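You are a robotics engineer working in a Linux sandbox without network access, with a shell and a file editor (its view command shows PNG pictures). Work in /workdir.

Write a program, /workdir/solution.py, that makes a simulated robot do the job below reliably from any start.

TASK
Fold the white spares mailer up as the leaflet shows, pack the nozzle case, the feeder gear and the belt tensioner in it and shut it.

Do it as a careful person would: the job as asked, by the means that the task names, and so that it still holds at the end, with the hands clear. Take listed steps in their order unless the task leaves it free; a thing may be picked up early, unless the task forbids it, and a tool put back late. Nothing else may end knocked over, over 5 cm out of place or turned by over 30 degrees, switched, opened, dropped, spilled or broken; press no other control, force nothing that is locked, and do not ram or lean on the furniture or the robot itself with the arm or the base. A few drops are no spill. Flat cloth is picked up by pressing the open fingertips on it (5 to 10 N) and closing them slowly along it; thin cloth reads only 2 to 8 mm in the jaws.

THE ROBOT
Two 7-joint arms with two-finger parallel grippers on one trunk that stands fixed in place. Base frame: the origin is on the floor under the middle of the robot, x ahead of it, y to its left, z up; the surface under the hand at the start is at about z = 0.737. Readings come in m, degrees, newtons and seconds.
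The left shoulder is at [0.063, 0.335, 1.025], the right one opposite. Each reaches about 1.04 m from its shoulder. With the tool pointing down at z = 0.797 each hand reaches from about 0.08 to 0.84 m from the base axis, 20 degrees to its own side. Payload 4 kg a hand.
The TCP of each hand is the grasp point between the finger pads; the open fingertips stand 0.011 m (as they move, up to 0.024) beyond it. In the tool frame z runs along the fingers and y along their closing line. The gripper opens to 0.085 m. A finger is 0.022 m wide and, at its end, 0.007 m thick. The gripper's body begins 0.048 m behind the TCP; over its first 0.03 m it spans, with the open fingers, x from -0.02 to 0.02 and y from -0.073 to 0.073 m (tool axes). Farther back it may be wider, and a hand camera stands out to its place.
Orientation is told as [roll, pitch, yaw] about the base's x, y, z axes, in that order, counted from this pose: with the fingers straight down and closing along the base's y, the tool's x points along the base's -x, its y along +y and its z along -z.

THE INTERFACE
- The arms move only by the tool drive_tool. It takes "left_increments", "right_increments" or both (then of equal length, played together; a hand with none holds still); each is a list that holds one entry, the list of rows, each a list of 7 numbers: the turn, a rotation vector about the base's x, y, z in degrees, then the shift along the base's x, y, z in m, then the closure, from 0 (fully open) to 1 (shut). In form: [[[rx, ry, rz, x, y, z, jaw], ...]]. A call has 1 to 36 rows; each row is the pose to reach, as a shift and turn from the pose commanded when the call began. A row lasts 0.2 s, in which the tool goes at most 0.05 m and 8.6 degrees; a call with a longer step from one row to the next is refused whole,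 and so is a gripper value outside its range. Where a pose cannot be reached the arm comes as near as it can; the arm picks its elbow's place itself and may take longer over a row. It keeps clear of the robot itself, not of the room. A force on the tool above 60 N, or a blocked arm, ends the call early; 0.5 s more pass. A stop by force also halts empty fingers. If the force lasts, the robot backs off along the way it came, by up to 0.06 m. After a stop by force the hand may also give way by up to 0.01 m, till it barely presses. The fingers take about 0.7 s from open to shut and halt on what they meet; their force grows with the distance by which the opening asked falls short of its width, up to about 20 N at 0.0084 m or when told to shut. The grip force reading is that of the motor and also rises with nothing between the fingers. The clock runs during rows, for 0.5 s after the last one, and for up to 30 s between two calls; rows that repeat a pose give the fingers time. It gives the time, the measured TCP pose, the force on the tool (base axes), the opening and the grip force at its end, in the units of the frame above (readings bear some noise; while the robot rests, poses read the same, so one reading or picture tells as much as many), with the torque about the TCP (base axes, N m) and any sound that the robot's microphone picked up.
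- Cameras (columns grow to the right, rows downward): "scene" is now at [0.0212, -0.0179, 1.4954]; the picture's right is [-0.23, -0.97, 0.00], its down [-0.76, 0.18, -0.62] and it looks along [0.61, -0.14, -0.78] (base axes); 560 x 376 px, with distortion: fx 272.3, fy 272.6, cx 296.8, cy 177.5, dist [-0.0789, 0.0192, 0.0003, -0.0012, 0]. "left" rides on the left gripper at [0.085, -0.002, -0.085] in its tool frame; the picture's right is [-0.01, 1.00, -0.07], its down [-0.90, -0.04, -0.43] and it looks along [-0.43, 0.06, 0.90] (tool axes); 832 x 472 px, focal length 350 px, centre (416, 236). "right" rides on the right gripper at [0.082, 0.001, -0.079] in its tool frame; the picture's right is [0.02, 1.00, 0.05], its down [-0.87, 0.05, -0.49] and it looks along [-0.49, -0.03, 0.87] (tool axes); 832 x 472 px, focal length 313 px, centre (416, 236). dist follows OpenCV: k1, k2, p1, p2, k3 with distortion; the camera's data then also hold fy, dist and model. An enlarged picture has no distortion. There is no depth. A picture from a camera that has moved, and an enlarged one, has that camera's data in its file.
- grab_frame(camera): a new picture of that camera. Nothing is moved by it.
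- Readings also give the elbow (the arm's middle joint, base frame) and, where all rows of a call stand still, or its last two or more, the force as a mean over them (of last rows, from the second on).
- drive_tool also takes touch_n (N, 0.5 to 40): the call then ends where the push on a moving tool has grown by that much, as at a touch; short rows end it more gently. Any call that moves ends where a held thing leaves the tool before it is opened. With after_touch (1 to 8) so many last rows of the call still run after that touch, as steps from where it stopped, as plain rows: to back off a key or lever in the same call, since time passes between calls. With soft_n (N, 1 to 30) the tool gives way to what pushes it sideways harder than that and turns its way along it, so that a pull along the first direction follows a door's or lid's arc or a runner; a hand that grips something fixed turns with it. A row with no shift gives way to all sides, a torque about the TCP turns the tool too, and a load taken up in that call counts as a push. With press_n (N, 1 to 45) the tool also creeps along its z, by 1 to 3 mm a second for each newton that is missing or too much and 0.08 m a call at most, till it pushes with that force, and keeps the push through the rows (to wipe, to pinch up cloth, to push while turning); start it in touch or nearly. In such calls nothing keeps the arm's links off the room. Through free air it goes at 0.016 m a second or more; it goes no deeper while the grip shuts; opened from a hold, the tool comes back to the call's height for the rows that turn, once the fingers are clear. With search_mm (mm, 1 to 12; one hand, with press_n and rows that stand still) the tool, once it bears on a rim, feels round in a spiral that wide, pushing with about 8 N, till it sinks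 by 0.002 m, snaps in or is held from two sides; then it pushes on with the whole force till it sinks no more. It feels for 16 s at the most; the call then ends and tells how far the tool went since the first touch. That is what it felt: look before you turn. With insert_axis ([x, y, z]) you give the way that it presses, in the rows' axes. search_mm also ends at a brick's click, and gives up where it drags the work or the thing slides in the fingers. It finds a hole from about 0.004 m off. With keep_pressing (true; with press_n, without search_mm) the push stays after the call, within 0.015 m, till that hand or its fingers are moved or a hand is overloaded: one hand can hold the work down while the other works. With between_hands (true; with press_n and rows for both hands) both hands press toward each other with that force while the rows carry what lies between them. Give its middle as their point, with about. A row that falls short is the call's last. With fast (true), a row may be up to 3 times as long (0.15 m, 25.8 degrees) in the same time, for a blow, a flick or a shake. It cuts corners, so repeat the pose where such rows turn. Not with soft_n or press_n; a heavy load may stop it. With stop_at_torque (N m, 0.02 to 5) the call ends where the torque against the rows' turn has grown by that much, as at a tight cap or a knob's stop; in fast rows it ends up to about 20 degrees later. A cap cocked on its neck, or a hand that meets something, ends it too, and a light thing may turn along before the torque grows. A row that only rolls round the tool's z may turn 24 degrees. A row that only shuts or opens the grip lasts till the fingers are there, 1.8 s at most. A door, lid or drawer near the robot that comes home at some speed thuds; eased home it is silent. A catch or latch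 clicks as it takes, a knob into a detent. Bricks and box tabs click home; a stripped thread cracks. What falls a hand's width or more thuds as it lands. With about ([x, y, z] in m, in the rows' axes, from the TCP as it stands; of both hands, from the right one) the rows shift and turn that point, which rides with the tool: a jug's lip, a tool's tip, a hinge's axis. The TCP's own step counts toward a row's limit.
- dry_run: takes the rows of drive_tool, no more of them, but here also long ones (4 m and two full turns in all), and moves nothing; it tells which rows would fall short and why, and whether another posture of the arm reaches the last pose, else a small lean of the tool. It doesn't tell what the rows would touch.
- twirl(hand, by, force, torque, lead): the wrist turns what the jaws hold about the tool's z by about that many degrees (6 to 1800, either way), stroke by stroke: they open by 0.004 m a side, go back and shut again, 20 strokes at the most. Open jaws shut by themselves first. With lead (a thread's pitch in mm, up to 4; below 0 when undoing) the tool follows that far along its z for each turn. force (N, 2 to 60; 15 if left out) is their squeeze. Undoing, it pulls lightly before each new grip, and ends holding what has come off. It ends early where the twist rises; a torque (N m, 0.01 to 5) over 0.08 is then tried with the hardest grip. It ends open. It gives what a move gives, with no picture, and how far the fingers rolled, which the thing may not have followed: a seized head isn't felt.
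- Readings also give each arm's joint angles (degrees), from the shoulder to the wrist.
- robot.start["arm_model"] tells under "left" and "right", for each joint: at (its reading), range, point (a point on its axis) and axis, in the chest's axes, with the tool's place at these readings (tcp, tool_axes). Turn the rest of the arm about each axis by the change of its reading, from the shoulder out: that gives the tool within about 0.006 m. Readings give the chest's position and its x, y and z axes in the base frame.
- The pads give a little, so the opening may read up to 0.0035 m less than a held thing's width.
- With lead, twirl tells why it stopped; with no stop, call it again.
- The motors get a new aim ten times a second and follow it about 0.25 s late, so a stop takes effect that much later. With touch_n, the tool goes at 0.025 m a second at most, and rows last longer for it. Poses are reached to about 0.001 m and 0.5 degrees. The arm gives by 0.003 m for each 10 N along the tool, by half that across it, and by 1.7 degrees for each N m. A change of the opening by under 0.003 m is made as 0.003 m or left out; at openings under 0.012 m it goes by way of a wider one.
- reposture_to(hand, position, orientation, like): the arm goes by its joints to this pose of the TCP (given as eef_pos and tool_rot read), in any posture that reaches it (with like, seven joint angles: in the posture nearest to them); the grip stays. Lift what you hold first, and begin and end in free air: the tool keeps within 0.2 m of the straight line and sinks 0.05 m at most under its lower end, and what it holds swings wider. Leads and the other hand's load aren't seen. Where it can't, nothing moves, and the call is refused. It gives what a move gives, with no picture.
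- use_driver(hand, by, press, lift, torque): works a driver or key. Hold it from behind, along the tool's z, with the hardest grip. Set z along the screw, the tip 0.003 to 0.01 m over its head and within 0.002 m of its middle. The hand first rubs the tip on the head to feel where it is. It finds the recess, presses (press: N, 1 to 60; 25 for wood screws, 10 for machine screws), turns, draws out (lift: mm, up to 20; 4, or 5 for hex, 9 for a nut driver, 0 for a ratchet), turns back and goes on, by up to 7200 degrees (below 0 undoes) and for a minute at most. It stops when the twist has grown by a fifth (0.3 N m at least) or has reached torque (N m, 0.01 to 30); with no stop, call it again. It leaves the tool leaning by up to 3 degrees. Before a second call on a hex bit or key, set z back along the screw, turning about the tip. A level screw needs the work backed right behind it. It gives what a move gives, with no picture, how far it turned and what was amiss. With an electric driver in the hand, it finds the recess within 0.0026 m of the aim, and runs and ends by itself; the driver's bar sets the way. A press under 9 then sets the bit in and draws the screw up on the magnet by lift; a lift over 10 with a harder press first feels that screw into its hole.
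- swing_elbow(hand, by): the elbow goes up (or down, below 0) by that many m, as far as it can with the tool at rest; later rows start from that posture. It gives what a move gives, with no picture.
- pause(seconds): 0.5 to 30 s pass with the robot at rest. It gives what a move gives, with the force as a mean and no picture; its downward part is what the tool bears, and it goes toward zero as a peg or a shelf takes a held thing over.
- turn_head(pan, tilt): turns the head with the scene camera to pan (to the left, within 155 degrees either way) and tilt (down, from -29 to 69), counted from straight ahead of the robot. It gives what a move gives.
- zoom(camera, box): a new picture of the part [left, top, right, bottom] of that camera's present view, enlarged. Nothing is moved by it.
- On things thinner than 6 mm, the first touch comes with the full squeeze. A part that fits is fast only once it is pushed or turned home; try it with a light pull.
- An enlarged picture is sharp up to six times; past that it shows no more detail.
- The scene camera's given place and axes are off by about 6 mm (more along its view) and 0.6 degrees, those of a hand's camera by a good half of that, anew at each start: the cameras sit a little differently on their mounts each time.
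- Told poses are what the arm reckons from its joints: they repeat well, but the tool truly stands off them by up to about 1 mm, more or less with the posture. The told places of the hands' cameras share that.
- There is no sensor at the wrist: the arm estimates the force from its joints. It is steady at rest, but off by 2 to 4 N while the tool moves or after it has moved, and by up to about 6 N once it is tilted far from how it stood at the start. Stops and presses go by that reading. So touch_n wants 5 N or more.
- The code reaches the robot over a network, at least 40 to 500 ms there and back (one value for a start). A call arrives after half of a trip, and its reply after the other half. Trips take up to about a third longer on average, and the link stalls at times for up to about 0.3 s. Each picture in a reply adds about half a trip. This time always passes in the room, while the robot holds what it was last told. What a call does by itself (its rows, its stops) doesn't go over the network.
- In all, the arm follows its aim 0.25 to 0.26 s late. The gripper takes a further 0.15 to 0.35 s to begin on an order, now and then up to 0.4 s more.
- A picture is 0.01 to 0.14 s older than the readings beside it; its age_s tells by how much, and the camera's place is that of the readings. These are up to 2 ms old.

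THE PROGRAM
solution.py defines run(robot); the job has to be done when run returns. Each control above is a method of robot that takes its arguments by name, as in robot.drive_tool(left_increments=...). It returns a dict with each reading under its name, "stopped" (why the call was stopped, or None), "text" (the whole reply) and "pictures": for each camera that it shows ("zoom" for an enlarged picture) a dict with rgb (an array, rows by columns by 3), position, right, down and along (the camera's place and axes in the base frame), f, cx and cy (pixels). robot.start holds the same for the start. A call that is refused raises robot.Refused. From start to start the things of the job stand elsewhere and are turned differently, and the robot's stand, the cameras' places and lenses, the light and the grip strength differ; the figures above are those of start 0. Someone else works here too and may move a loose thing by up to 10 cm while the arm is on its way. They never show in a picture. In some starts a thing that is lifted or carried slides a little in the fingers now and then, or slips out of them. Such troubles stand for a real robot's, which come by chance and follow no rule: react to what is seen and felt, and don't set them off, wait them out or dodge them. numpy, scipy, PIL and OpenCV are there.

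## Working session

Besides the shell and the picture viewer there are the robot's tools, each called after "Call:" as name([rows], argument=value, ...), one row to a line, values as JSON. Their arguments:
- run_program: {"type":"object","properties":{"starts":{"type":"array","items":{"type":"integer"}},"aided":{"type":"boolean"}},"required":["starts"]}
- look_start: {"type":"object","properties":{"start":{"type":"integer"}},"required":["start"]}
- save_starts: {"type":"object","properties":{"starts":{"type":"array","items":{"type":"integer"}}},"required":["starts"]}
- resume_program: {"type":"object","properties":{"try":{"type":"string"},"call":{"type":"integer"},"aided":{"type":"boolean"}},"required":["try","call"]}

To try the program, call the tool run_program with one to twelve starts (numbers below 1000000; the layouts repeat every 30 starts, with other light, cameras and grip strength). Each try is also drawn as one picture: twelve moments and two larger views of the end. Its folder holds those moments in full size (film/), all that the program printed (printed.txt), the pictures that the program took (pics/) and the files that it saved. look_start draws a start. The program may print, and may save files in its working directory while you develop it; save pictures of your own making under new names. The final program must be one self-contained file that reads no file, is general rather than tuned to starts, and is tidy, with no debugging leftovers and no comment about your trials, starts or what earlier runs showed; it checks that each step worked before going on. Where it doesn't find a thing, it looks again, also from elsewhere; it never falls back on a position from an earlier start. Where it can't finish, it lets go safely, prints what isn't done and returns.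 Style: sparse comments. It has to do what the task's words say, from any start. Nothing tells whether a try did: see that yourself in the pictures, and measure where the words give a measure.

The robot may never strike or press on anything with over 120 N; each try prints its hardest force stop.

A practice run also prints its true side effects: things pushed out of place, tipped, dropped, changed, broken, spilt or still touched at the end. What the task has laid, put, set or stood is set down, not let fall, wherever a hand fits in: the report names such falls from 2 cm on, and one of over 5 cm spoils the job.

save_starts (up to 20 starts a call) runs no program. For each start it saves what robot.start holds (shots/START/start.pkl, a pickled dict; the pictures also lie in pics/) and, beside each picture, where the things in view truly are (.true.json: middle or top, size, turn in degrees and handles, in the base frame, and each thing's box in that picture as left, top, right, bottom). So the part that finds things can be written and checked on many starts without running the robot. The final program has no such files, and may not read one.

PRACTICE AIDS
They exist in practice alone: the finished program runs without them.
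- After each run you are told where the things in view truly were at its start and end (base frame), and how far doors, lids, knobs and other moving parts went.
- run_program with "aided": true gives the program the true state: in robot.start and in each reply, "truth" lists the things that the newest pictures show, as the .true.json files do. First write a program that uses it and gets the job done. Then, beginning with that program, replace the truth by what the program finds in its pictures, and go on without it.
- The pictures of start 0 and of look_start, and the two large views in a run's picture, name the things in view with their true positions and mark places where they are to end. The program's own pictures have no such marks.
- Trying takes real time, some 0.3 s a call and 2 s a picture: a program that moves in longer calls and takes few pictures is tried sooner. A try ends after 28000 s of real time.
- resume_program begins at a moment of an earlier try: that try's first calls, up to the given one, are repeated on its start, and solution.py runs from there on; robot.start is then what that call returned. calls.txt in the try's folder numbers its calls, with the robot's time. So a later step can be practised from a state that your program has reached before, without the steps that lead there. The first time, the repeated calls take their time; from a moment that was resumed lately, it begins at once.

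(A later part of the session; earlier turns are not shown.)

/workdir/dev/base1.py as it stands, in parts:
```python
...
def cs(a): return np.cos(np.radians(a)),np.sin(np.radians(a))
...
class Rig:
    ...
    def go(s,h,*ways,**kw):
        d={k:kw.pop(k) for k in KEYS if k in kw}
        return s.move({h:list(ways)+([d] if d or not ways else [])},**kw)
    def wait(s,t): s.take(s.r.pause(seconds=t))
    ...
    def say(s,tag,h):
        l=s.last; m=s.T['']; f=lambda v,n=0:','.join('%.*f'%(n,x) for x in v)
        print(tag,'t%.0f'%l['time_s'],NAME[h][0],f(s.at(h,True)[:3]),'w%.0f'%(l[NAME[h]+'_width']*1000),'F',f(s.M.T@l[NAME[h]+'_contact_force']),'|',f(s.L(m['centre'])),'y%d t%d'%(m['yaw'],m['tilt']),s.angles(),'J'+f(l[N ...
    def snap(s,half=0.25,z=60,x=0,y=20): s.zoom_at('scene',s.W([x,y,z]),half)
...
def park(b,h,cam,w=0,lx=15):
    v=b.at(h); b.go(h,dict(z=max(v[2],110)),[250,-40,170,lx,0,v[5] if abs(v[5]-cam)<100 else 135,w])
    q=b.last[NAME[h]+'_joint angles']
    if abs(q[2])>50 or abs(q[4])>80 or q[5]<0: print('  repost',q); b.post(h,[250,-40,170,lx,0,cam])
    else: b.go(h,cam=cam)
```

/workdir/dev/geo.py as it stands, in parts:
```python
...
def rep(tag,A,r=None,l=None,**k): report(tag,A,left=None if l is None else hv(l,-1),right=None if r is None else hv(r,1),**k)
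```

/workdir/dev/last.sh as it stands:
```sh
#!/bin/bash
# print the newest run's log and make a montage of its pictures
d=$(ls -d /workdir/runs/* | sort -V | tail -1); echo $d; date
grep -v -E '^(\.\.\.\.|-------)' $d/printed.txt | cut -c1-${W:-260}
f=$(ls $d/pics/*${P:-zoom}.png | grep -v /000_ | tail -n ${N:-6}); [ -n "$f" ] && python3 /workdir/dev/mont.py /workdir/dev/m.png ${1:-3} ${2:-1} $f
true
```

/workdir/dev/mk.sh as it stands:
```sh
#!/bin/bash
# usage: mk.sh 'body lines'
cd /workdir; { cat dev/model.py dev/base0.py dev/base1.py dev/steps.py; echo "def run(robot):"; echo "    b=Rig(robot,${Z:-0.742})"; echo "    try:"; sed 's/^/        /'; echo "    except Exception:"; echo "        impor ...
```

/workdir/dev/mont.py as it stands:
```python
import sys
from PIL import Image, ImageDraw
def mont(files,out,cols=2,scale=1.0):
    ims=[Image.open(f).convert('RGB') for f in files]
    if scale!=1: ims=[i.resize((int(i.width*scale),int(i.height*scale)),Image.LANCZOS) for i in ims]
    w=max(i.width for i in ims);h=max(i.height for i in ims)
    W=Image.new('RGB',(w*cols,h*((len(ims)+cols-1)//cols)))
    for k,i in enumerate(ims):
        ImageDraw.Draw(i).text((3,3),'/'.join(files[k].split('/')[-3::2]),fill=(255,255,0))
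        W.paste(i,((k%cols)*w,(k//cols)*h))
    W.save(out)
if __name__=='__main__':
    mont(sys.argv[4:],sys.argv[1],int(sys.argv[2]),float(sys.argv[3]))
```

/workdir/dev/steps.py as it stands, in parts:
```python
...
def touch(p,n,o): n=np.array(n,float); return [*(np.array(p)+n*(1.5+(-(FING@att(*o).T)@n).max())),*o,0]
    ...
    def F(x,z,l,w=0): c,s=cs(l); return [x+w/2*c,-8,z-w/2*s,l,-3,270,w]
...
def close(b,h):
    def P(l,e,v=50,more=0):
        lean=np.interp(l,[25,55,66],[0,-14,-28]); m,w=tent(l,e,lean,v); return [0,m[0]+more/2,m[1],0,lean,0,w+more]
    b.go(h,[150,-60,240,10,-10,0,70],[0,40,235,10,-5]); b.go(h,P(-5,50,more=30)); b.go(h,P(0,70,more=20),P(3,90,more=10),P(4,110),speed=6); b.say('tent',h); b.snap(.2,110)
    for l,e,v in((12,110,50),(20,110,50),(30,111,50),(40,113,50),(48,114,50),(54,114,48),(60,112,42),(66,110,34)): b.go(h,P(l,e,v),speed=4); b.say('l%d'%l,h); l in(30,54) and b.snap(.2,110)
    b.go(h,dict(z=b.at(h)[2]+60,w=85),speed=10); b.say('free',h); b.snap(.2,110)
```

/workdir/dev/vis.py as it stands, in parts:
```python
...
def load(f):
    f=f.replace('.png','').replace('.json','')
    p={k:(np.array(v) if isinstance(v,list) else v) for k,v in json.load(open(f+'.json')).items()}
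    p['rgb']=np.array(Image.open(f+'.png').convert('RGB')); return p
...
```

```bash
cd /workdir && tail -2 runs/031_start21/calls.txt; sed -i 's/b.go(h,P(-5,50,more=30))/b.go(h,P(-3,30,more=35))/; s/b.go(h,P(0,70,more=20)/b.go(h,P(0,50,more=30),P(2,70,more=20)/; s/\[0,40,235,10,-5\]/[0,45,245,10,-5]/' dev/steps.py; dev/mk.sh <<'E'
close(b,R)
E
```

```text
269 558.6 s drive_tool
270 558.6 s zoom
```

Call:
resume_program(try="031_start21", call=269, aided=true)

```text
start 21: the program ran to its end; ended at 579 s after 17 calls; force stops 0; side effects: none; picture: runs/032_start21/film.png
truly, at the start (base frame, m): white spares mailer middle [0.596, -0.07, 0.743], turned -84.0 degrees; nozzle case middle [0.775, 0.205, 0.75], turned 95.0 degrees; white spares mailer inside top [0.6, -0.069, 0.745], turned -84.0 degrees; feeder gear middle [0.678, -0.369, 0.751], turned 49.0 degrees; belt tensioner middle [0.565, -0.376, 0.75], turned 6.0 degrees; white spares mailer left wall top middle [0.578, 0.095, 0.743], turned to -0.0 degrees (shut 90.0, open 0.0); white spares mailer left outer wall middle [0.582, 0.058, 0.743], turned to -0.0 degrees (shut 90.0, open 0.0); white spares mailer left inner wall middle [0.574, 0.132, 0.743], turned to -0.0 degrees (shut 90.0, open 0.0); white spares mailer left front ear middle [0.5, 0.033, 0.743], turned to -0.0 degrees (shut 90.0, open 0.0); white spares mailer left back ear middle [0.668, 0.052, 0.743], turned to 0.0 degrees (shut 90.0, open 0.0); white spares mailer front wall middle [0.511, -0.079, 0.743], turned to -0.0 degrees (shut 90.0, open 0.0); white spares mailer back wall middle [0.682, -0.06, 0.743], turned to -0.0 degrees (shut 90.0, open 0.0); white spares mailer left lid wing middle [0.753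, 0.056, 0.743], turned to 0.0 degrees (shut 90.0, open 0.0); white spares mailer lid middle [0.765, -0.051, 0.743], turned to -0.0 degrees (shut 90.0, open 0.0); white spares mailer right front ear middle [0.524, -0.191, 0.743], turned to -0.0 degrees (shut 90.0, open 0.0); white spares mailer right outer wall middle [0.61, -0.197, 0.743], turned to -0.0 degrees (shut 90.0, open 0.0)
truly, at the end (base frame, m): white spares mailer middle [0.553, -0.005, 0.743], turned -90.0 degrees; nozzle case middle [0.563, 0.034, 0.753], turned 177.0 degrees; white spares mailer inside top [0.557, -0.005, 0.745], turned -90.0 degrees; feeder gear middle [0.559, -0.009, 0.754], turned -132.0 degrees; belt tensioner middle [0.561, -0.063, 0.753], turned -176.0 degrees; white spares mailer tuck flap middle [0.53, -0.005, 0.897], turned to 74.6 degrees (shut 90.0, open 0.0); white spares mailer lid middle [0.581, -0.005, 0.858], turned to 24.2 degrees (shut 90.0, open 0.0); white spares mailer left lid wing middle [0.559, 0.075, 0.846], turned to 94.2 degrees (shut 90.0, open 0.0); white spares mailer right lid wing middle [0.559, -0.085, 0.846], turned to 94.8 degrees (shut 90.0, open 0.0); white spares mailer left wall top middle [0.552, 0.085, 0.813], turned to 79.9 degrees (shut 90.0, open 0.0); white spares mailer right wall top middle [0.553, -0.096, 0.813], turned to 87.8 degrees (shut 90.0, open 0.0); white spares mailer front wall middle [0.501, -0.005, 0.778], turned to 90.2 degrees (shut 90.0, open 0.0); white spares mailer back wall middle [0.604, -0.005, 0.778], turned to 91.1 degrees (shut 90.0, open 0.0); white spares mailer left inner wall middle [0.552, 0.081, 0.78], turned to 99.4 degrees (shut 90.0, open 0.0); white spares mailer right inner wall middle [0.553,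 -0.092, 0.779], turned to 91.6 degrees (shut 90.0, open 0.0); white spares mailer left outer wall middle [0.552, 0.088, 0.778], turned to 89.7 degrees (shut 90.0, open 0.0)
truly, parts that move: white spares mailer left wall top turns from 90 (shut) to 0 (open) degrees: -0 at the start, -0 to 79.9 on the way, 79.9 at the end; white spares mailer left outer wall turns from 90 (shut) to 0 (open) degrees: -0 at the start, -0 to 89.7 on the way, 89.7 at the end; white spares mailer left inner wall turns from 90 (shut) to 0 (open) degrees: -0 at the start, -0 to 99.4 on the way, 99.4 at the end; white spares mailer left front ear turns from 90 (shut) to 0 (open) degrees: -0 at the start, -0 to 89.5 on the way, 89.5 at the end; white spares mailer left back ear turns from 90 (shut) to 0 (open) degrees: 0 at the start, 0 to 89.5 on the way, 89.5 at the end; white spares mailer front wall turns from 90 (shut) to 0 (open) degrees: -0 at the start, -0 to 91.1 on the way, 90.2 at the end; white spares mailer back wall turns from 90 (shut) to 0 (open) degrees: -0 at the start, -0 to 91.1 on the way, 91.1 at the end; white spares mailer left lid wing turns from 90 (shut) to 0 (open) degrees: 0 at the start, -1.3 to 160.6 on the way, 94.2 at the end
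tent t566 r 0,23,151 w50 F 1,-3,4 | 0,0,1 y-90 t0 bw=89 fw=90 lbe=90 liw=99 llw=94 lwt=80 l=8 riw=92 rlw=95 rwt=88 tf=106 
l12 t567 r -0,13,142 w50 F -0,-0,3 | 0,0,1 y-90 t0 bw=91 low=90 l=12 tf=109 
l20 t569 r -0,7,134 w52 F -1,1,3 | 0,0,1 y-90 t0 l=15 tf=112 
l30 t570 r -0,-1,123 w56 F -3,0,5 | -0,-1,1 y-90 t0 l=22 tf=113 
l40 t572 r -0,-6,109 w58 F -2,-0,4 | -0,-1,1 y-90 t0 l=31 tf=117 
l48 t574 r -0,-7,99 w59 F -0,-2,6 | -0,-1,1 y-90 t0 lfe=90 l=38 tf=119 
l54 t574 r -0,-9,94 w60 F -2,-1,6 | -0,-1,1 y-90 t0 l=43 
l60 t576 r -1,-14,90 w54 F -3,-2,4 | -0,-8,1 y-90 t0 l=47 tf=125 
l66 t578 r -0,-21,89 w43 F -2,-1,4 | -0,-18,1 y-90 t0 l=50 tf=135 
free t579 r -0,-23,147 w85 F -2,-3,0 | -0,-18,1 y-90 t0 l=24 tf=75 
------------------------------------------------------------------------------------------------------------------------------------------------------------------------------------------------------------------------------------------------------------------------------------------------------------------------------------------------------------------------------------------------------------------------------------------------------------------------------------------------------------------------------------------------------------------------------------------------------------------------------------------------------------------------------------------------------------------------------------------------------------------------------------------------------------------------------------------------------------------------------------------------------------------------------------------------------------------------------------------------------------------------------------------------------------------------------------------------------------------------------------------------------------------------------------------------------------------------------------------------------------------------------------------------------------------------------------------------------------------------------------------------------------------------------------------------------------------------------------------------------------------------------------------------------------
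```

```bash
cd /workdir && N=4 P='[mt]' dev/last.sh 2 .7
```

```text
/workdir/runs/032_start21
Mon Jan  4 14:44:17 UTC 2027
tent t566 r 0,23,151 w50 F 1,-3,4 | 0,0,1 y-90 t0 bw=89 fw=90 lbe=90 liw=99 llw=94 lwt=80 l=8 riw=92 rlw=95 rwt=88 tf=106 
l12 t567 r -0,13,142 w50 F -0,-0,3 | 0,0,1 y-90 t0 bw=91 low=90 l=12 tf=109 
l20 t569 r -0,7,134 w52 F -1,1,3 | 0,0,1 y-90 t0 l=15 tf=112 
l30 t570 r -0,-1,123 w56 F -3,0,5 | -0,-1,1 y-90 t0 l=22 tf=113 
l40 t572 r -0,-6,109 w58 F -2,-0,4 | -0,-1,1 y-90 t0 l=31 tf=117 
l48 t574 r -0,-7,99 w59 F -0,-2,6 | -0,-1,1 y-90 t0 lfe=90 l=38 tf=119 
l54 t574 r -0,-9,94 w60 F -2,-1,6 | -0,-1,1 y-90 t0 l=43 
l60 t576 r -1,-14,90 w54 F -3,-2,4 | -0,-8,1 y-90 t0 l=47 tf=125 
l66 t578 r -0,-21,89 w43 F -2,-1,4 | -0,-18,1 y-90 t0 l=50 tf=135 
free t579 r -0,-23,147 w85 F -2,-3,0 | -0,-18,1 y-90 t0 l=24 tf=75 
```

View /workdir/dev/m.png

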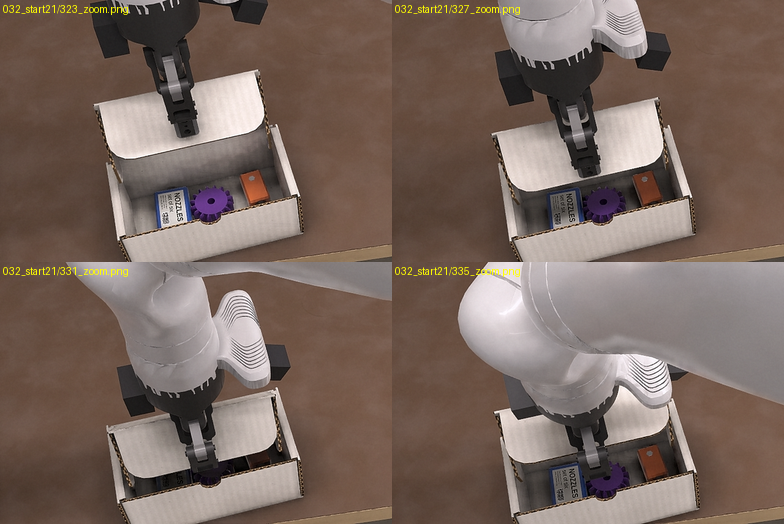

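```bash
cd /workdir
cat >> dev/steps.py <<'E'
def on_lid(l,u,out): c,s=cs(l); return np.array([50.3-u*s+out*c,70.5+u*c+out*s])
def close(b,h):
    def P(l,e,v=43,more=0):
        c,s=cs(l+e); F=on_lid(l,98.5,0)+v*np.array([-s,c])+1.5*np.array([c,s]); B=on_lid(l,np.interp(l,[0,60],[84,53]),-1.5); d=B-F
        return [0,*(F+B)/2,0,-np.degrees(np.arctan2(d[1],d[0])),0,np.hypot(*d)]
    def T(e,w): c,s=cs(e); F=on_lid(0,98.5,0)+43*np.array([-s,c])+np.array([10*max(c,0),2*s]); return [0,F[0]+w/2,F[1],0,0,0,w]
    b.go(h,[150,-60,240,10,-10,0,70],[0,70,245,10,-5]); b.go(h,T(25,70)); b.go(h,T(45,70),T(65,70),T(85,64),P(5,106),speed=6); b.say('tent',h)
    for l,e in((12,106),(20,106),(30,107),(40,110),(48,112),(54,112),(61,112)): b.go(h,P(l,e),speed=4); b.say('l%d'%l,h); l in(54,) and b.snap(.2,110)
    def B(l,u,lean,w): c,s=cs(lean); return [0,*(on_lid(l,u,-1.5)-w/2*np.array([c,-s])),0,lean,0,w]
    b.go(h,B(62,53,-8,75),speed=3,turn=2); b.say('open',h); b.snap(.2,110)
    for l in(70,78,84,88,92): b.go(h,B(l,53,0,75),speed=3); b.say('l%d'%l,h)
    b.wait(3); b.go(h,z=130,speed=8); b.say('free',h); b.snap(.2,110)
    b.go(h,[0,-33,125,0,0,0,0]); b.go(h,z=72,speed=6)
    for z in(70,67,64,61): b.go(h,z=z); b.say('z%d'%z,h)
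    b.wait(10); b.go(h,z=130,speed=8); b.say('free',h); park(b,h,90); b.snap(.2,110); b.say('',h); b.wait(30); b.say('',h)
E
dev/mk.sh <<'E'
close(b,R)
E
```

```text
(no output)
```

Call:
resume_program(try="031_start21", call=269, aided=true)

```text
start 21: the program ran to its end; ended at 646 s after 34 calls; force stops 0; side effects: none; picture: runs/033_start21/film.png
truly, at the start (base frame, m): white spares mailer middle [0.596, -0.07, 0.743], turned -84.0 degrees; nozzle case middle [0.775, 0.205, 0.75], turned 95.0 degrees; white spares mailer inside top [0.6, -0.069, 0.745], turned -84.0 degrees; feeder gear middle [0.678, -0.369, 0.751], turned 49.0 degrees; belt tensioner middle [0.565, -0.376, 0.75], turned 6.0 degrees; white spares mailer left wall top middle [0.578, 0.095, 0.743], turned to -0.0 degrees (shut 90.0, open 0.0); white spares mailer left outer wall middle [0.582, 0.058, 0.743], turned to -0.0 degrees (shut 90.0, open 0.0); white spares mailer left inner wall middle [0.574, 0.132, 0.743], turned to -0.0 degrees (shut 90.0, open 0.0); white spares mailer left front ear middle [0.5, 0.033, 0.743], turned to -0.0 degrees (shut 90.0, open 0.0); white spares mailer left back ear middle [0.668, 0.052, 0.743], turned to 0.0 degrees (shut 90.0, open 0.0); white spares mailer front wall middle [0.511, -0.079, 0.743], turned to -0.0 degrees (shut 90.0, open 0.0); white spares mailer back wall middle [0.682, -0.06, 0.743], turned to -0.0 degrees (shut 90.0, open 0.0); white spares mailer left lid wing middle [0.753, 0.056, 0.743], turned to 0.0 degrees (shut 90.0, open 0.0); white spares mailer lid middle [0.765, -0.051, 0.743], turned to -0.0 degrees (shut 90.0, open 0.0); white spares mailer right front ear middle [0.524, -0.191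, 0.743], turned to -0.0 degrees (shut 90.0, open 0.0); white spares mailer right outer wall middle [0.61, -0.197, 0.743], turned to -0.0 degrees (shut 90.0, open 0.0)
truly, at the end (base frame, m): white spares mailer middle [0.573, -0.005, 0.743], turned -90.0 degrees; white spares mailer right wall top middle [0.573, -0.095, 0.813], turned to 87.8 degrees (shut 90.0, open 0.0); white spares mailer left wall top middle [0.573, 0.085, 0.813], turned to 79.9 degrees (shut 90.0, open 0.0); white spares mailer right lid wing middle [0.568, -0.085, 0.82], turned to 95.3 degrees (shut 90.0, open 0.0); white spares mailer left lid wing middle [0.569, 0.075, 0.82], turned to 94.2 degrees (shut 90.0, open 0.0); white spares mailer right outer wall middle [0.573, -0.098, 0.778], turned to 89.6 degrees (shut 90.0, open 0.0); white spares mailer right front ear middle [0.545, -0.095, 0.776], turned to 89.5 degrees (shut 90.0, open 0.0); white spares mailer left outer wall middle [0.573, 0.089, 0.778], turned to 89.7 degrees (shut 90.0, open 0.0); white spares mailer left front ear middle [0.545, 0.085, 0.776], turned to 89.5 degrees (shut 90.0, open 0.0); white spares mailer right inner wall middle [0.573, -0.091, 0.779], turned to 91.6 degrees (shut 90.0, open 0.0); white spares mailer left inner wall middle [0.573, 0.082, 0.78], turned to 99.5 degrees (shut 90.0, open 0.0); white spares mailer tuck flap middle [0.511, -0.005, 0.862], turned to 48.4 degrees (shut 90.0, open 0.0); white spares mailer lid middle [0.582, -0.005, 0.841], turned to 54.2 degrees (shut 90.0, open 0.0); white spares mailer front wall middle [0.522, -0.005, 0.778], turned to 91.1 degrees (shut 90.0, open 0.0); white spares mailer back wall middle [0.624, -0.005, 0.778], turned to 91.1 degrees (shut 90.0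, open 0.0)
truly, parts that move: white spares mailer left wall top turns from 90 (shut) to 0 (open) degrees: -0 at the start, -0 to 79.9 on the way, 79.9 at the end; white spares mailer left outer wall turns from 90 (shut) to 0 (open) degrees: -0 at the start, -0 to 89.7 on the way, 89.7 at the end; white spares mailer left inner wall turns from 90 (shut) to 0 (open) degrees: -0 at the start, -0 to 99.5 on the way, 99.5 at the end; white spares mailer left front ear turns from 90 (shut) to 0 (open) degrees: -0 at the start, -0 to 89.5 on the way, 89.5 at the end; white spares mailer left back ear turns from 90 (shut) to 0 (open) degrees: 0 at the start, 0 to 0 on the way, 0 at the end; white spares mailer front wall turns from 90 (shut) to 0 (open) degrees: -0 at the start, -0 to 91.1 on the way, 91.1 at the end; white spares mailer back wall turns from 90 (shut) to 0 (open) degrees: -0 at the start, -0 to 91.1 on the way, 91.1 at the end; white spares mailer left lid wing turns from 90 (shut) to 0 (open) degrees: 0 at the start, 0 to 94.3 on the way, 94.2 at the end
t573 r -1,-17,105 w46 F -2,-4,7 | 0,2,1 y-90 t0 l=49 
l54 t575 r -1,-18,96 w50 F -3,-3,4 | 0,6,1 y-90 t0 l=56 tf=101 
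l61 t577 r -0,-19,86 w51 F -4,-1,2 | 0,11,1 y-90 t0 lfe=90 l=64 rfe=90 tf=95 
open t579 r -0,-34,90 w76 F -1,-2,4 | 0,8,1 y-90 t0 tf=61 
l70 t580 r -0,-37,89 w76 F -1,-1,3 | 0,8,1 y-90 t0 l=72 
l78 t581 r -0,-39,81 w75 F 0,-1,3 | 0,8,1 y-90 t0 l=79 
l84 t582 r -0,-39,76 w76 F 0,-1,4 | 0,8,1 y-90 t0 l=84 
l88 t583 r -0,-38,75 w76 F -0,-0,7 | 0,8,1 y-90 t0 tf=55 
l92 t584 r -0,-37,73 w77 F -0,1,9 | 0,8,1 y-90 t0 tf=52 
free t590 r 0,-40,130 w75 F -1,-0,-0 | 0,2,1 y-90 t0 l=52 
z70 t594 r -0,-33,76 w0 F 1,-3,10 | 0,2,1 y-90 t0 l=86 tf=46 
z67 t595 r -1,-33,75 w0 F 2,-6,14 | 0,2,1 y-90 t0 tf=44 
z64 t596 r -1,-33,75 w0 F 3,-8,19 | 0,2,1 y-90 t0 tf=40 
z61 t596 r -0,-33,74 w0 F 4,-7,22 | 0,2,1 y-90 t0 tf=36 
free t609 r 1,-33,131 w0 F -2,-0,2 | 0,2,1 y-90 t0 l=54 tf=48 
 t615 r 248,-39,169 w0 F 1,0,0 | 0,2,1 y-90 t0 row=90 
 t646 r 248,-40,169 w0 F 1,1,-0 | 0,2,1 y-90 t0  
------------------------------------------------------------------------------------------------------------------------------------------------------------------------------------------------------------------------------------------------------------------------------------------------------------------------------------------------------------------------------------------------------------------------------------------------------------------------------------------------------------------------------------------------------------------------------------------------------------------------------------------------------------------------------------------------------------------------------------------------------------------------------------------------------------------------------------------------------------------------------------------------------------------------------------------------------------------------------------------------------------------------------------------------------------------------------------------------------------------------------------------------------------------------------------------------------------------------------------------------------------------------------------------------------------------------------------------------------------------------------------------------------------------------------------------------------------------------------------------------------------------------------------------------------------
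```

```bash
cd /workdir && N=4 P='[mt]' dev/last.sh 2 .7 | head -3
```

```text
/workdir/runs/033_start21
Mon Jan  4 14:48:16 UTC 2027
tent t566 r 0,21,155 w41 F -0,-0,4 | 0,0,1 y-90 t0 bw=90 fw=90 liw=99 llw=94 low=90 lwt=80 l=10 riw=92 rlw=95 rwt=88 tf=101 
```

View /workdir/dev/m.png

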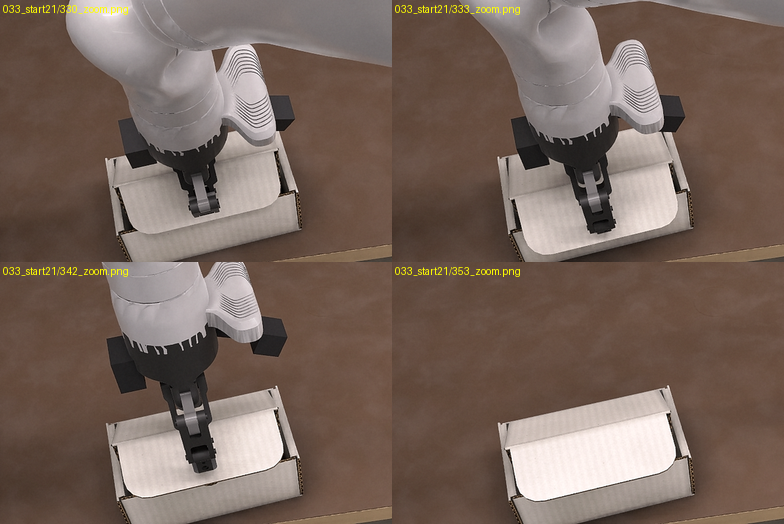

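```bash
cd /workdir && N=4 P='[mt]' dev/last.sh 2 .7 | sed -n 3,9p
```

```text
tent t566 r 0,21,155 w41 F -0,-0,4 | 0,0,1 y-90 t0 bw=90 fw=90 liw=99 llw=94 low=90 lwt=80 l=10 riw=92 rlw=95 rwt=88 tf=101 
l12 t567 r 0,12,148 w41 F -0,0,4 | 0,0,1 y-90 t0 bw=91 l=13 tf=104 
l20 t568 r -0,3,141 w42 F -1,0,4 | 0,0,1 y-90 t0 l=20 
l30 t570 r 0,-8,129 w45 F -3,0,2 | 0,0,1 y-90 t0 l=30 
l40 t572 r -0,-14,116 w46 F -0,-2,5 | 0,1,1 y-90 t0 l=40 tf=107 
l48 t573 r -1,-17,105 w46 F -2,-4,7 | 0,2,1 y-90 t0 l=49 
l54 t575 r -1,-18,96 w50 F -3,-3,4 | 0,6,1 y-90 t0 l=56 tf=101 
```

```bash
cd /workdir && python3 - <<'E'
s=open('dev/steps.py').read()
a=s.rindex('def close(b,h):')
t=s[a:].replace("+1.5*np.array([c,s]); B","-1.5*np.array([c,s]); B").replace("((12,106),(20,106),(30,107),(40,110),(48,112),(54,112),(61,112))","((12,104),(20,104),(30,107),(40,112),(48,115),(54,115),(61,114))")
t=t.replace("    b.go(h,[150,-60,240,10","    b.go(-h,[130,-10,110,20,0,0,56],[98,-4,85]); b.go(-h,z=66,speed=4); b.say('hold',-h)\n    b.go(h,[150,-60,240,10").replace("b.wait(3); b.go(h,z=130","b.wait(3); b.go(-h,dict(z=100),dict(x=200)); b.go(h,z=130")
open('dev/steps.py','w').write(s[:a]+t)
E
dev/mk.sh <<'E'
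close(b,R)
E
```

```text
(no output)
```

Call:
resume_program(try="031_start21", call=269, aided=true)

```text
start 21: the program ran to its end; ended at 654 s after 37 calls; force stops 0; side effects: none; picture: runs/034_start21/film.png
truly, at the start (base frame, m): white spares mailer middle [0.596, -0.07, 0.743], turned -84.0 degrees; nozzle case middle [0.775, 0.205, 0.75], turned 95.0 degrees; white spares mailer inside top [0.6, -0.069, 0.745], turned -84.0 degrees; feeder gear middle [0.678, -0.369, 0.751], turned 49.0 degrees; belt tensioner middle [0.565, -0.376, 0.75], turned 6.0 degrees; white spares mailer left wall top middle [0.578, 0.095, 0.743], turned to -0.0 degrees (shut 90.0, open 0.0); white spares mailer left outer wall middle [0.582, 0.058, 0.743], turned to -0.0 degrees (shut 90.0, open 0.0); white spares mailer left inner wall middle [0.574, 0.132, 0.743], turned to -0.0 degrees (shut 90.0, open 0.0); white spares mailer left front ear middle [0.5, 0.033, 0.743], turned to -0.0 degrees (shut 90.0, open 0.0); white spares mailer left back ear middle [0.668, 0.052, 0.743], turned to 0.0 degrees (shut 90.0, open 0.0); white spares mailer front wall middle [0.511, -0.079, 0.743], turned to -0.0 degrees (shut 90.0, open 0.0); white spares mailer back wall middle [0.682, -0.06, 0.743], turned to -0.0 degrees (shut 90.0, open 0.0); white spares mailer left lid wing middle [0.753, 0.056, 0.743], turned to 0.0 degrees (shut 90.0, open 0.0); white spares mailer lid middle [0.765, -0.051, 0.743], turned to -0.0 degrees (shut 90.0, open 0.0); white spares mailer right front ear middle [0.524, -0.191, 0.743], turned to -0.0 degrees (shut 90.0, open 0.0); white spares mailer right outer wall middle [0.61, -0.197, 0.743], turned to -0.0 degrees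 (shut 90.0, open 0.0)
truly, at the end (base frame, m): white spares mailer middle [0.57, -0.006, 0.743], turned -90.0 degrees; white spares mailer left wall top middle [0.571, 0.084, 0.813], turned to 79.9 degrees (shut 90.0, open 0.0); white spares mailer left outer wall middle [0.571, 0.088, 0.778], turned to 89.7 degrees (shut 90.0, open 0.0); white spares mailer left inner wall middle [0.571, 0.08, 0.78], turned to 99.5 degrees (shut 90.0, open 0.0); white spares mailer left front ear middle [0.538, 0.084, 0.779], turned to 89.8 degrees (shut 90.0, open 0.0); white spares mailer left lid wing middle [0.573, 0.074, 0.785], turned to 94.2 degrees (shut 90.0, open 0.0); white spares mailer right wall top middle [0.57, -0.096, 0.813], turned to 87.8 degrees (shut 90.0, open 0.0); white spares mailer lid middle [0.571, -0.006, 0.81], turned to 91.6 degrees (shut 90.0, open 0.0); white spares mailer right front ear middle [0.537, -0.096, 0.779], turned to 89.4 degrees (shut 90.0, open 0.0); white spares mailer tuck flap middle [0.522, -0.006, 0.777], turned to 87.9 degrees (shut 90.0, open 0.0); white spares mailer right outer wall middle [0.57, -0.099, 0.778], turned to 89.6 degrees (shut 90.0, open 0.0); white spares mailer front wall middle [0.515, -0.006, 0.777], turned to 83.0 degrees (shut 90.0, open 0.0); white spares mailer back wall middle [0.621, -0.006, 0.778], turned to 91.0 degrees (shut 90.0, open 0.0); white spares mailer right inner wall middle [0.57, -0.092, 0.779], turned to 91.6 degrees (shut 90.0, open 0.0); white spares mailer right lid wing middle [0.572, -0.086, 0.785], turned to 94.8 degrees (shut 90.0, open 0.0)
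truly, parts that move: white spares mailer left wall top turns from 90 (shut) to 0 (open) degrees: -0 at the start, -0 to 79.9 on the way, 79.9 at the end; white spares mailer left outer wall turns from 90 (shut) to 0 (open) degrees: -0 at the start, -0 to 90.1 on the way, 89.7 at the end; white spares mailer left inner wall turns from 90 (shut) to 0 (open) degrees: -0 at the start, -0 to 99.5 on the way, 99.5 at the end; white spares mailer left front ear turns from 90 (shut) to 0 (open) degrees: -0 at the start, -0 to 89.8 on the way, 89.8 at the end; white spares mailer left back ear turns from 90 (shut) to 0 (open) degrees: 0 at the start, 0 to 0 on the way, 0 at the end; white spares mailer front wall turns from 90 (shut) to 0 (open) degrees: -0 at the start, -0 to 90.2 on the way, 83 at the end; white spares mailer back wall turns from 90 (shut) to 0 (open) degrees: -0 at the start, -0 to 91.1 on the way, 91 at the end; white spares mailer left lid wing turns from 90 (shut) to 0 (open) degrees: 0 at the start, 0 to 94.3 on the way, 94.2 at the end
t581 r -0,-15,105 w41 F -1,-5,5 | 0,0,1 y-90 t0 l=48 tf=117 
l54 t583 r -1,-17,95 w45 F -3,-4,2 | 0,0,1 y-90 t0 l=54 
l61 t584 r -0,-16,88 w47 F -2,-1,4 | 0,0,1 y-90 t0 lfe=90 l=58 tf=119 
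open t587 r -0,-33,92 w76 F -1,0,4 | 1,-0,1 y-90 t0 fw=83 tf=102 
l70 t588 r -0,-37,90 w76 F 1,-0,5 | 1,-1,1 y-90 t0 l=67 
l78 t589 r -0,-39,82 w76 F 0,-2,4 | 1,-1,1 y-90 t0 l=76 tf=98 
l84 t590 r -0,-40,77 w76 F -0,-2,4 | 1,-1,1 y-90 t0 l=83 tf=95 
l88 t591 r -0,-40,73 w76 F -0,0,4 | 1,-1,1 y-90 t0 l=87 tf=92 
l92 t592 r -0,-40,69 w76 F 0,0,2 | 1,-1,1 y-90 t0 l=92 tf=88 
free t599 r 0,-40,131 w75 F -2,-0,0 | 1,-1,1 y-90 t0 rfe=89 
z70 t604 r -0,-33,70 w0 F -0,-1,0 | 1,-1,1 y-90 t0  
z67 t604 r -0,-33,68 w0 F -1,-1,2 | 1,-1,1 y-90 t0  
z64 t605 r -0,-33,68 w0 F 0,-3,7 | 1,-1,1 y-90 t0  
z61 t606 r -0,-33,68 w0 F 1,-4,10 | 1,-1,1 y-90 t0  
free t619 r 0,-33,130 w0 F -2,-0,0 | 1,-1,1 y-90 t0  
 t624 r 250,-40,171 w0 F -0,-1,0 | 1,-1,1 y-90 t0 row=90 
 t654 r 250,-40,171 w0 F 0,-1,1 | 1,-1,1 y-90 t0  
------------------------------------------------------------------------------------------------------------------------------------------------------------------------------------------------------------------------------------------------------------------------------------------------------------------------------------------------------------------------------------------------------------------------------------------------------------------------------------------------------------------------------------------------------------------------------------------------------------------------------------------------------------------------------------------------------------------------------------------------------------------------------------------------------------------------------------------------------------------------------------------------------------------------------------------------------------------------------------------------------------------------------------------------------------------------------------------------------------------------------------------------------------------------------------------------------------------------------------------------------------------------------------------------------------------------------------------------------------------------------------------------------------------------------------------------------------------------------------------------------------------------------------------------------------
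```

```bash
cd /workdir && N=4 P='[mt]' dev/last.sh 2 .7 | head -9
```

```text
/workdir/runs/034_start21
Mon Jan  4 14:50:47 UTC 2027
hold t567 l 97,-3,70 w56 F -1,0,6 | 0,0,1 y-90 t0 bw=89 fw=90 liw=100 llw=94 low=90 lwt=80 riw=92 rlw=95 rwt=88 tf=45 
tent t574 r 0,22,154 w40 F -0,-1,3 | 0,0,1 y-90 t0 l=9 tf=104 
l12 t576 r -0,13,148 w40 F -0,0,4 | 0,0,1 y-90 t0 bw=91 l=13 tf=106 
l20 t577 r -0,4,142 w41 F -0,-2,5 | 0,0,1 y-90 t0 l=20 
l30 t578 r -0,-6,130 w41 F -2,-1,5 | 0,0,1 y-90 t0 l=30 tf=108 
l40 t580 r -0,-12,115 w41 F -2,-4,3 | 0,0,1 y-90 t0 l=40 tf=114 
l48 t581 r -0,-15,105 w41 F -1,-5,5 | 0,0,1 y-90 t0 l=48 tf=117 
```

View /workdir/dev/m.png

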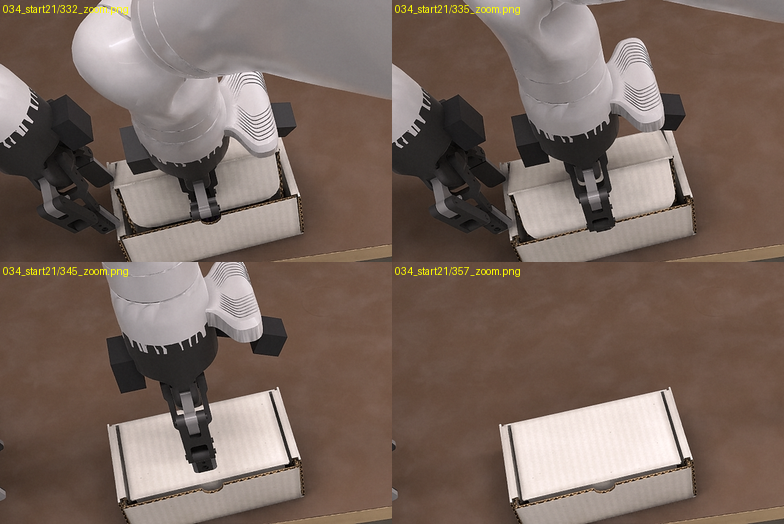

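```bash
cd /workdir
cat > /tmp/g.py <<'E'
exec(open('/workdir/dev/geo.py').read().replace('x=0.62','x=0.612')); exec(open('/workdir/dev/steps.py').read())
def P(a,r=198):
    c,s=cs(a); k=lambda *v:np.interp(a,[15,35,60,95,118],v); o=k(23,25,25,19,13)
    return [56,51.5+r*c+o*s,1.5+r*s-o*c,k(66,68,70,68,58),k(-17,-12,-3,6,10),k(75,78,85,90,90),0]
for a in(16,25,35,45,60,80,95,118): rep('%d'%a,dict(bw=a,fw=83),P(a),[15,4,3,0,-17,270,85] if a<100 else None,skip=('base',),n=4)
def Q(a,r):
    c,s=cs(a); k=lambda *v:np.interp(a,[118,147],v)
    return touch([k(30,20),51.5+r*c,1.5+r*s],[0,s,-c],(k(40,35),k(10,0),90))
for a,r in((119,180),(120,80),(135,80),(147,80)): rep('%d'%a,dict(bw=a,fw=83),Q(a,r),None,skip=('base','low','lwt','liw'))
def F(a,r=57):
    c,s=cs(a); return [55,-51.5-r*c-k*s,1.5+r*s-4*c,0,-30,90,0]
for a in(0,15,30,45,60,75,90,120,142):
    c,s=cs(a); k=lambda *v:np.interp(a,[0,30,60,90,150],v); r=k(68,56,50,54,57); o=k(18,17,13,12,8)
    rep('f%d'%a,dict(fw=a),[55,-51.5-r*c-o*s,1.5+r*s-o*c,k(0,0,4,10,15),-k(32,32,32,30,25),90,0],[35,15,3,0,8,90,85],skip=('base',),n=2)
E
python3 /tmp/g.py | sed 's/| L j4[^|]*//'; python3 - <<'E'
import json,numpy as np
E=json.load(open('/workdir/dev/edges.json'))
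for s in range(30):
    T={}
    for c in('scene','left','right'):
        for t in json.load(open(f'/workdir/shots/{s}/pics/000_{c}.true.json'))['things']: T[t['name']]=t
    m=T.get('white spares mailer')
    print(s,E[str(s)],m and (m['centre'][:2],(m['yaw']+90+180)%360-180),[(n[0],*T[n]['centre'][:2],*[int(x*1000) for x in T[n]['size']]) for n in('nozzle case','feeder gear','belt tensioner') if n in T])
E
```

```text
16 | R j4 2 j6 74 j7 4 FAIL15: foll-/tuck -8, link+/table 7, link-/lid 8, body/rlw 10 | LR 131 box/box
25 | R j4 2 j6 77 j7 3: foll-/tuck -8, link-/lid 11, body/rlw 14, link+/table 36 | LR 134 box/box
35 | R j4 12 j6 75 j7 6: foll-/tuck -9, link-/lid 15, body/rlw 18, box/rbe 61 | LR 137 box/box
45 | R j4 17 j6 77 j7 7: foll-/tuck -6, link+/lid 19, body/rlw 21, box/rbe 76 | LR 135 body/box
60 | R j4 28 j6 78 j7 10: foll-/tuck -2, foll+/lid 21, foll+/rlw 24, fing-/bw 79 | LR 124 link-/box
80 | R j4 48 j6 76 j7 16: foll-/tuck 5, fing+/lid 16, foll+/rlw 23, fing-/bw 96 | LR 72 box/fing-
95 | R j4 60 j6 74 j7 21: foll+/tuck 5, fing+/lid 21, foll+/rlw 29, fing-/bw 99 | LR 51 box/fing+
118 | R j4 77 j6 69 j7 21: foll+/tuck 0, foll+/lid 22, foll+/rlw 31, fing-/bw 81
119 | R j4 71 j6 67 j7 4: fing+/tuck 0, fing-/lid 11, foll+/rlw 33
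120 | R j4 61 j6 64 j7 5: fing+/lid 1, foll+/rlw 9, fing-/bw 10
135 | R j4 74 j6 52 j7 9: fing+/lid 0, fing-/bw 10, foll+/rlw 12
147 | R j4 82 j6 42 j7 11: fing+/lid 0, fing-/bw 10, link+/rlw 15
f0 | R j4 121 j6 -8 j7 -35: foll+/table -16, foll-/fw -4 | LR 48 box/cam
f15 | R j4 120 j6 -5 j7 -36: foll-/fw -4, foll+/table 1 | LR 48 box/cam
f30 | R j4 120 j6 -3 j7 -37: foll-/fw -4, foll+/table 15 | LR 48 box/cam
f45 | R j4 120 j6 -3 j7 -34: foll-/fw -2, foll+/rfe 14 | LR 49 wrist/cam
f60 | R j4 119 j6 -4 j7 -31: foll-/fw 0, foll+/rfe 13 | LR 49 body/cam
f75 | R j4 118 j6 -4 j7 -28: fing-/fw 0, foll+/rfe 14 | LR 45 wrist/cam
f90 | R j4 117 j6 -4 j7 -26: fing-/fw 2, foll+/rfe 16 | LR 43 wrist/cam
f120 | R j4 111 j6 0 j7 -24: fing+/fw 2, foll+/rfe 19 | LR 24 link+/fing+
f142 | R j4 107 j6 2 j7 -21: fing+/fw 3, fing+/rfe 21 | LR 11 link+/fing-
0 [0.44, 9.0] ([0.521, -0.166], -17.0) [('n', 0.555, -0.413, 65, 42, 17), ('f', 0.638, 0.111, 41, 41, 15), ('b', 0.679, -0.393, 56, 24, 17)]
1 [0.455, 2.0] ([0.565, -0.136], -12.0) [('n', 0.599, 0.264, 59, 38, 16), ('f', 0.577, -0.469, 47, 47, 16), ('b', 0.843, -0.345, 62, 27, 17)]
2 [0.455, 13.5] ([0.724, -0.113], 164.0) [('n', 0.529, -0.271, 64, 41, 17), ('f', 0.741, 0.185, 43, 43, 15), ('b', 0.422, -0.341, 56, 24, 17)]
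3 [0.473, -14.5] ([0.588, 0.048], 40.0) [('n', 0.611, 0.517, 59, 38, 15), ('f', 0.626, -0.286, 41, 41, 16), ('b', 0.81, -0.105, 61, 27, 16)]
4 [0.449, 2.5] ([0.627, -0.115], 16.0) [('n', 0.552, -0.482, 67, 43, 15), ('f', 0.661, 0.259, 43, 43, 17), ('b', 0.722, -0.423, 65, 28, 16)]
5 [0.455, -7.5] ([0.585, 0.013], -39.0) [('n', 0.801, -0.233, 64, 41, 17), ('f', 0.641, -0.285, 40, 40, 17), ('b', 0.587, 0.323, 64, 28, 17)]
6 [0.485, 13.0] ([0.62, -0.176], 19.0) [('n', 0.474, -0.47, 58, 38, 15), ('f', 0.573, -0.5, 46, 46, 16), ('b', 0.796, 0.101, 59, 26, 16)]
7 [0.455, 6.5] ([0.585, -0.04], -34.0) [('n', 0.662, -0.431, 62, 40, 15), ('f', 0.809, 0.109, 45, 45, 17), ('b', 0.507, -0.37, 61, 26, 16)]
8 [0.428, -8.5] ([0.552, 0.101], 23.0) [('n', 0.679, -0.274, 61, 39, 16), ('f', 0.525, 0.367, 45, 45, 16), ('b', 0.515, -0.166, 64, 28, 15)]
9 [0.494, -8.5] ([0.619, 0.137], -137.0) [('n', 0.688, 0.381, 62, 40, 17), ('f', 0.688, -0.165, 40, 40, 16), ('b', 0.641, -0.273, 57, 25, 15)]
10 [0.521, 13.0] ([0.594, -0.183], -16.0) [('n', 0.718, 0.223, 61, 39, 16), ('f', 0.459, -0.469, 45, 45, 16), ('b', 0.664, -0.411, 56, 24, 17)]
11 [0.413, -10.0] ([0.531, -0.008], 25.0) [('n', 0.605, 0.299, 62, 40, 17), ('f', 0.726, -0.199, 44, 44, 16), ('b', 0.667, -0.31, 59, 26, 17)]
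12 [0.491, -2.5] ([0.609, 0.087], -9.0) [('n', 0.773, -0.238, 66, 43, 17), ('f', 0.625, 0.365, 40, 40, 15), ('b', 0.673, -0.244, 58, 25, 15)]
13 [0.431, -0.5] ([0.601, -0.016], -136.0) [('n', 0.535, 0.204, 60, 39, 15), ('f', 0.609, -0.32, 44, 44, 16), ('b', 0.558, -0.358, 58, 25, 17)]
14 [0.416, 9.5] ([0.541, -0.091], -30.0) [('n', 0.623, 0.181, 62, 40, 16), ('f', 0.587, -0.426, 43, 43, 16), ('b', 0.704, -0.314, 61, 27, 16)]
15 [0.494, -15.0] ([0.618, 0.2], 63.0) [('n', 0.499, 0.474, 62, 40, 17), ('f', 0.675, -0.077, 43, 43, 15), ('b', 0.843, -0.028, 64, 28, 17)]
16 [0.428, -10.5] ([0.527, 0.14], 4.0) [('n', 0.644, 0.375, 63, 40, 17), ('f', 0.732, -0.15, 44, 44, 16), ('b', 0.581, -0.149, 58, 25, 15)]
17 [0.431, 8.0] ([0.608, -0.185], 114.0) [('n', 0.52, -0.448, 61, 40, 16), ('f', 0.576, 0.192, 42, 42, 16), ('b', 0.562, -0.506, 58, 25, 15)]
18 [0.458, 9.0] ([0.597, -0.126], -47.0) [('n', 0.508, -0.508, 60, 39, 17), ('f', 0.623, 0.196, 41, 41, 15), ('b', 0.658, -0.392, 58, 25, 16)]
19 [0.479, -9.5] ([0.596, 0.062], 39.0) [('n', 0.603, -0.183, 59, 38, 17), ('f', 0.727, -0.273, 42, 42, 16), ('b', 0.695, 0.437, 57, 25, 16)]
20 [0.476, 7.5] ([0.57, 0.001], -23.0) [('n', 0.656, -0.369, 58, 37, 15), ('f', 0.771, 0.237, 45, 45, 16), ('b', 0.526, -0.294, 64, 28, 17)]
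21 [0.494, 6.0] ([0.596, -0.07], 6.0) [('n', 0.775, 0.205, 59, 38, 15), ('f', 0.678, -0.369, 46, 46, 17), ('b', 0.565, -0.376, 57, 25, 17)]
22 [0.41, -3.0] ([0.559, 0.068], 11.0) [('n', 0.604, 0.411, 59, 38, 16), ('f', 0.683, -0.117, 43, 43, 16), ('b', 0.794, -0.097, 60, 26, 16)]
23 [0.446, 4.5] ([0.604, -0.055], 24.0) [('n', 0.458, -0.145, 58, 37, 16), ('f', 0.569, -0.406, 43, 43, 15), ('b', 0.606, 0.379, 56, 24, 16)]
24 [0.395, -1.0] ([0.68, 0.064], -152.0) [('n', 0.714, -0.276, 64, 41, 17), ('f', 0.546, 0.347, 41, 41, 15), ('b', 0.637, -0.234, 62, 27, 17)]
25 [0.434, -3.0] ([0.526, 0.091], -1.0) [('n', 0.496, -0.236, 63, 41, 17), ('f', 0.718, -0.269, 42, 42, 16), ('b', 0.628, 0.45, 65, 28, 16)]
26 [0.518, -2.0] ([0.701, -0.011], 166.0) [('n', 0.641, 0.293, 66, 42, 15), ('f', 0.563, -0.337, 40, 40, 16), ('b', 0.659, -0.307, 62, 27, 16)]
27 [0.482, 12.5] ([0.639, -0.118], 17.0) [('n', 0.691, 0.166, 67, 43, 16), ('f', 0.713, -0.474, 46, 46, 17), ('b', 0.497, -0.48, 56, 24, 16)]
28 [0.437, -12.5] ([0.609, 0.212], 7.0) [('n', 0.474, 0.388, 60, 39, 17), ('f', 0.549, -0.224, 46, 46, 17), ('b', 0.666, -0.075, 60, 26, 16)]
29 [0.407, 6.5] ([0.61, -0.132], 21.0) [('n', 0.695, 0.182, 60, 38, 16), ('f', 0.703, -0.411, 41, 41, 17), ('b', 0.487, -0.321, 59, 26, 17)]
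```

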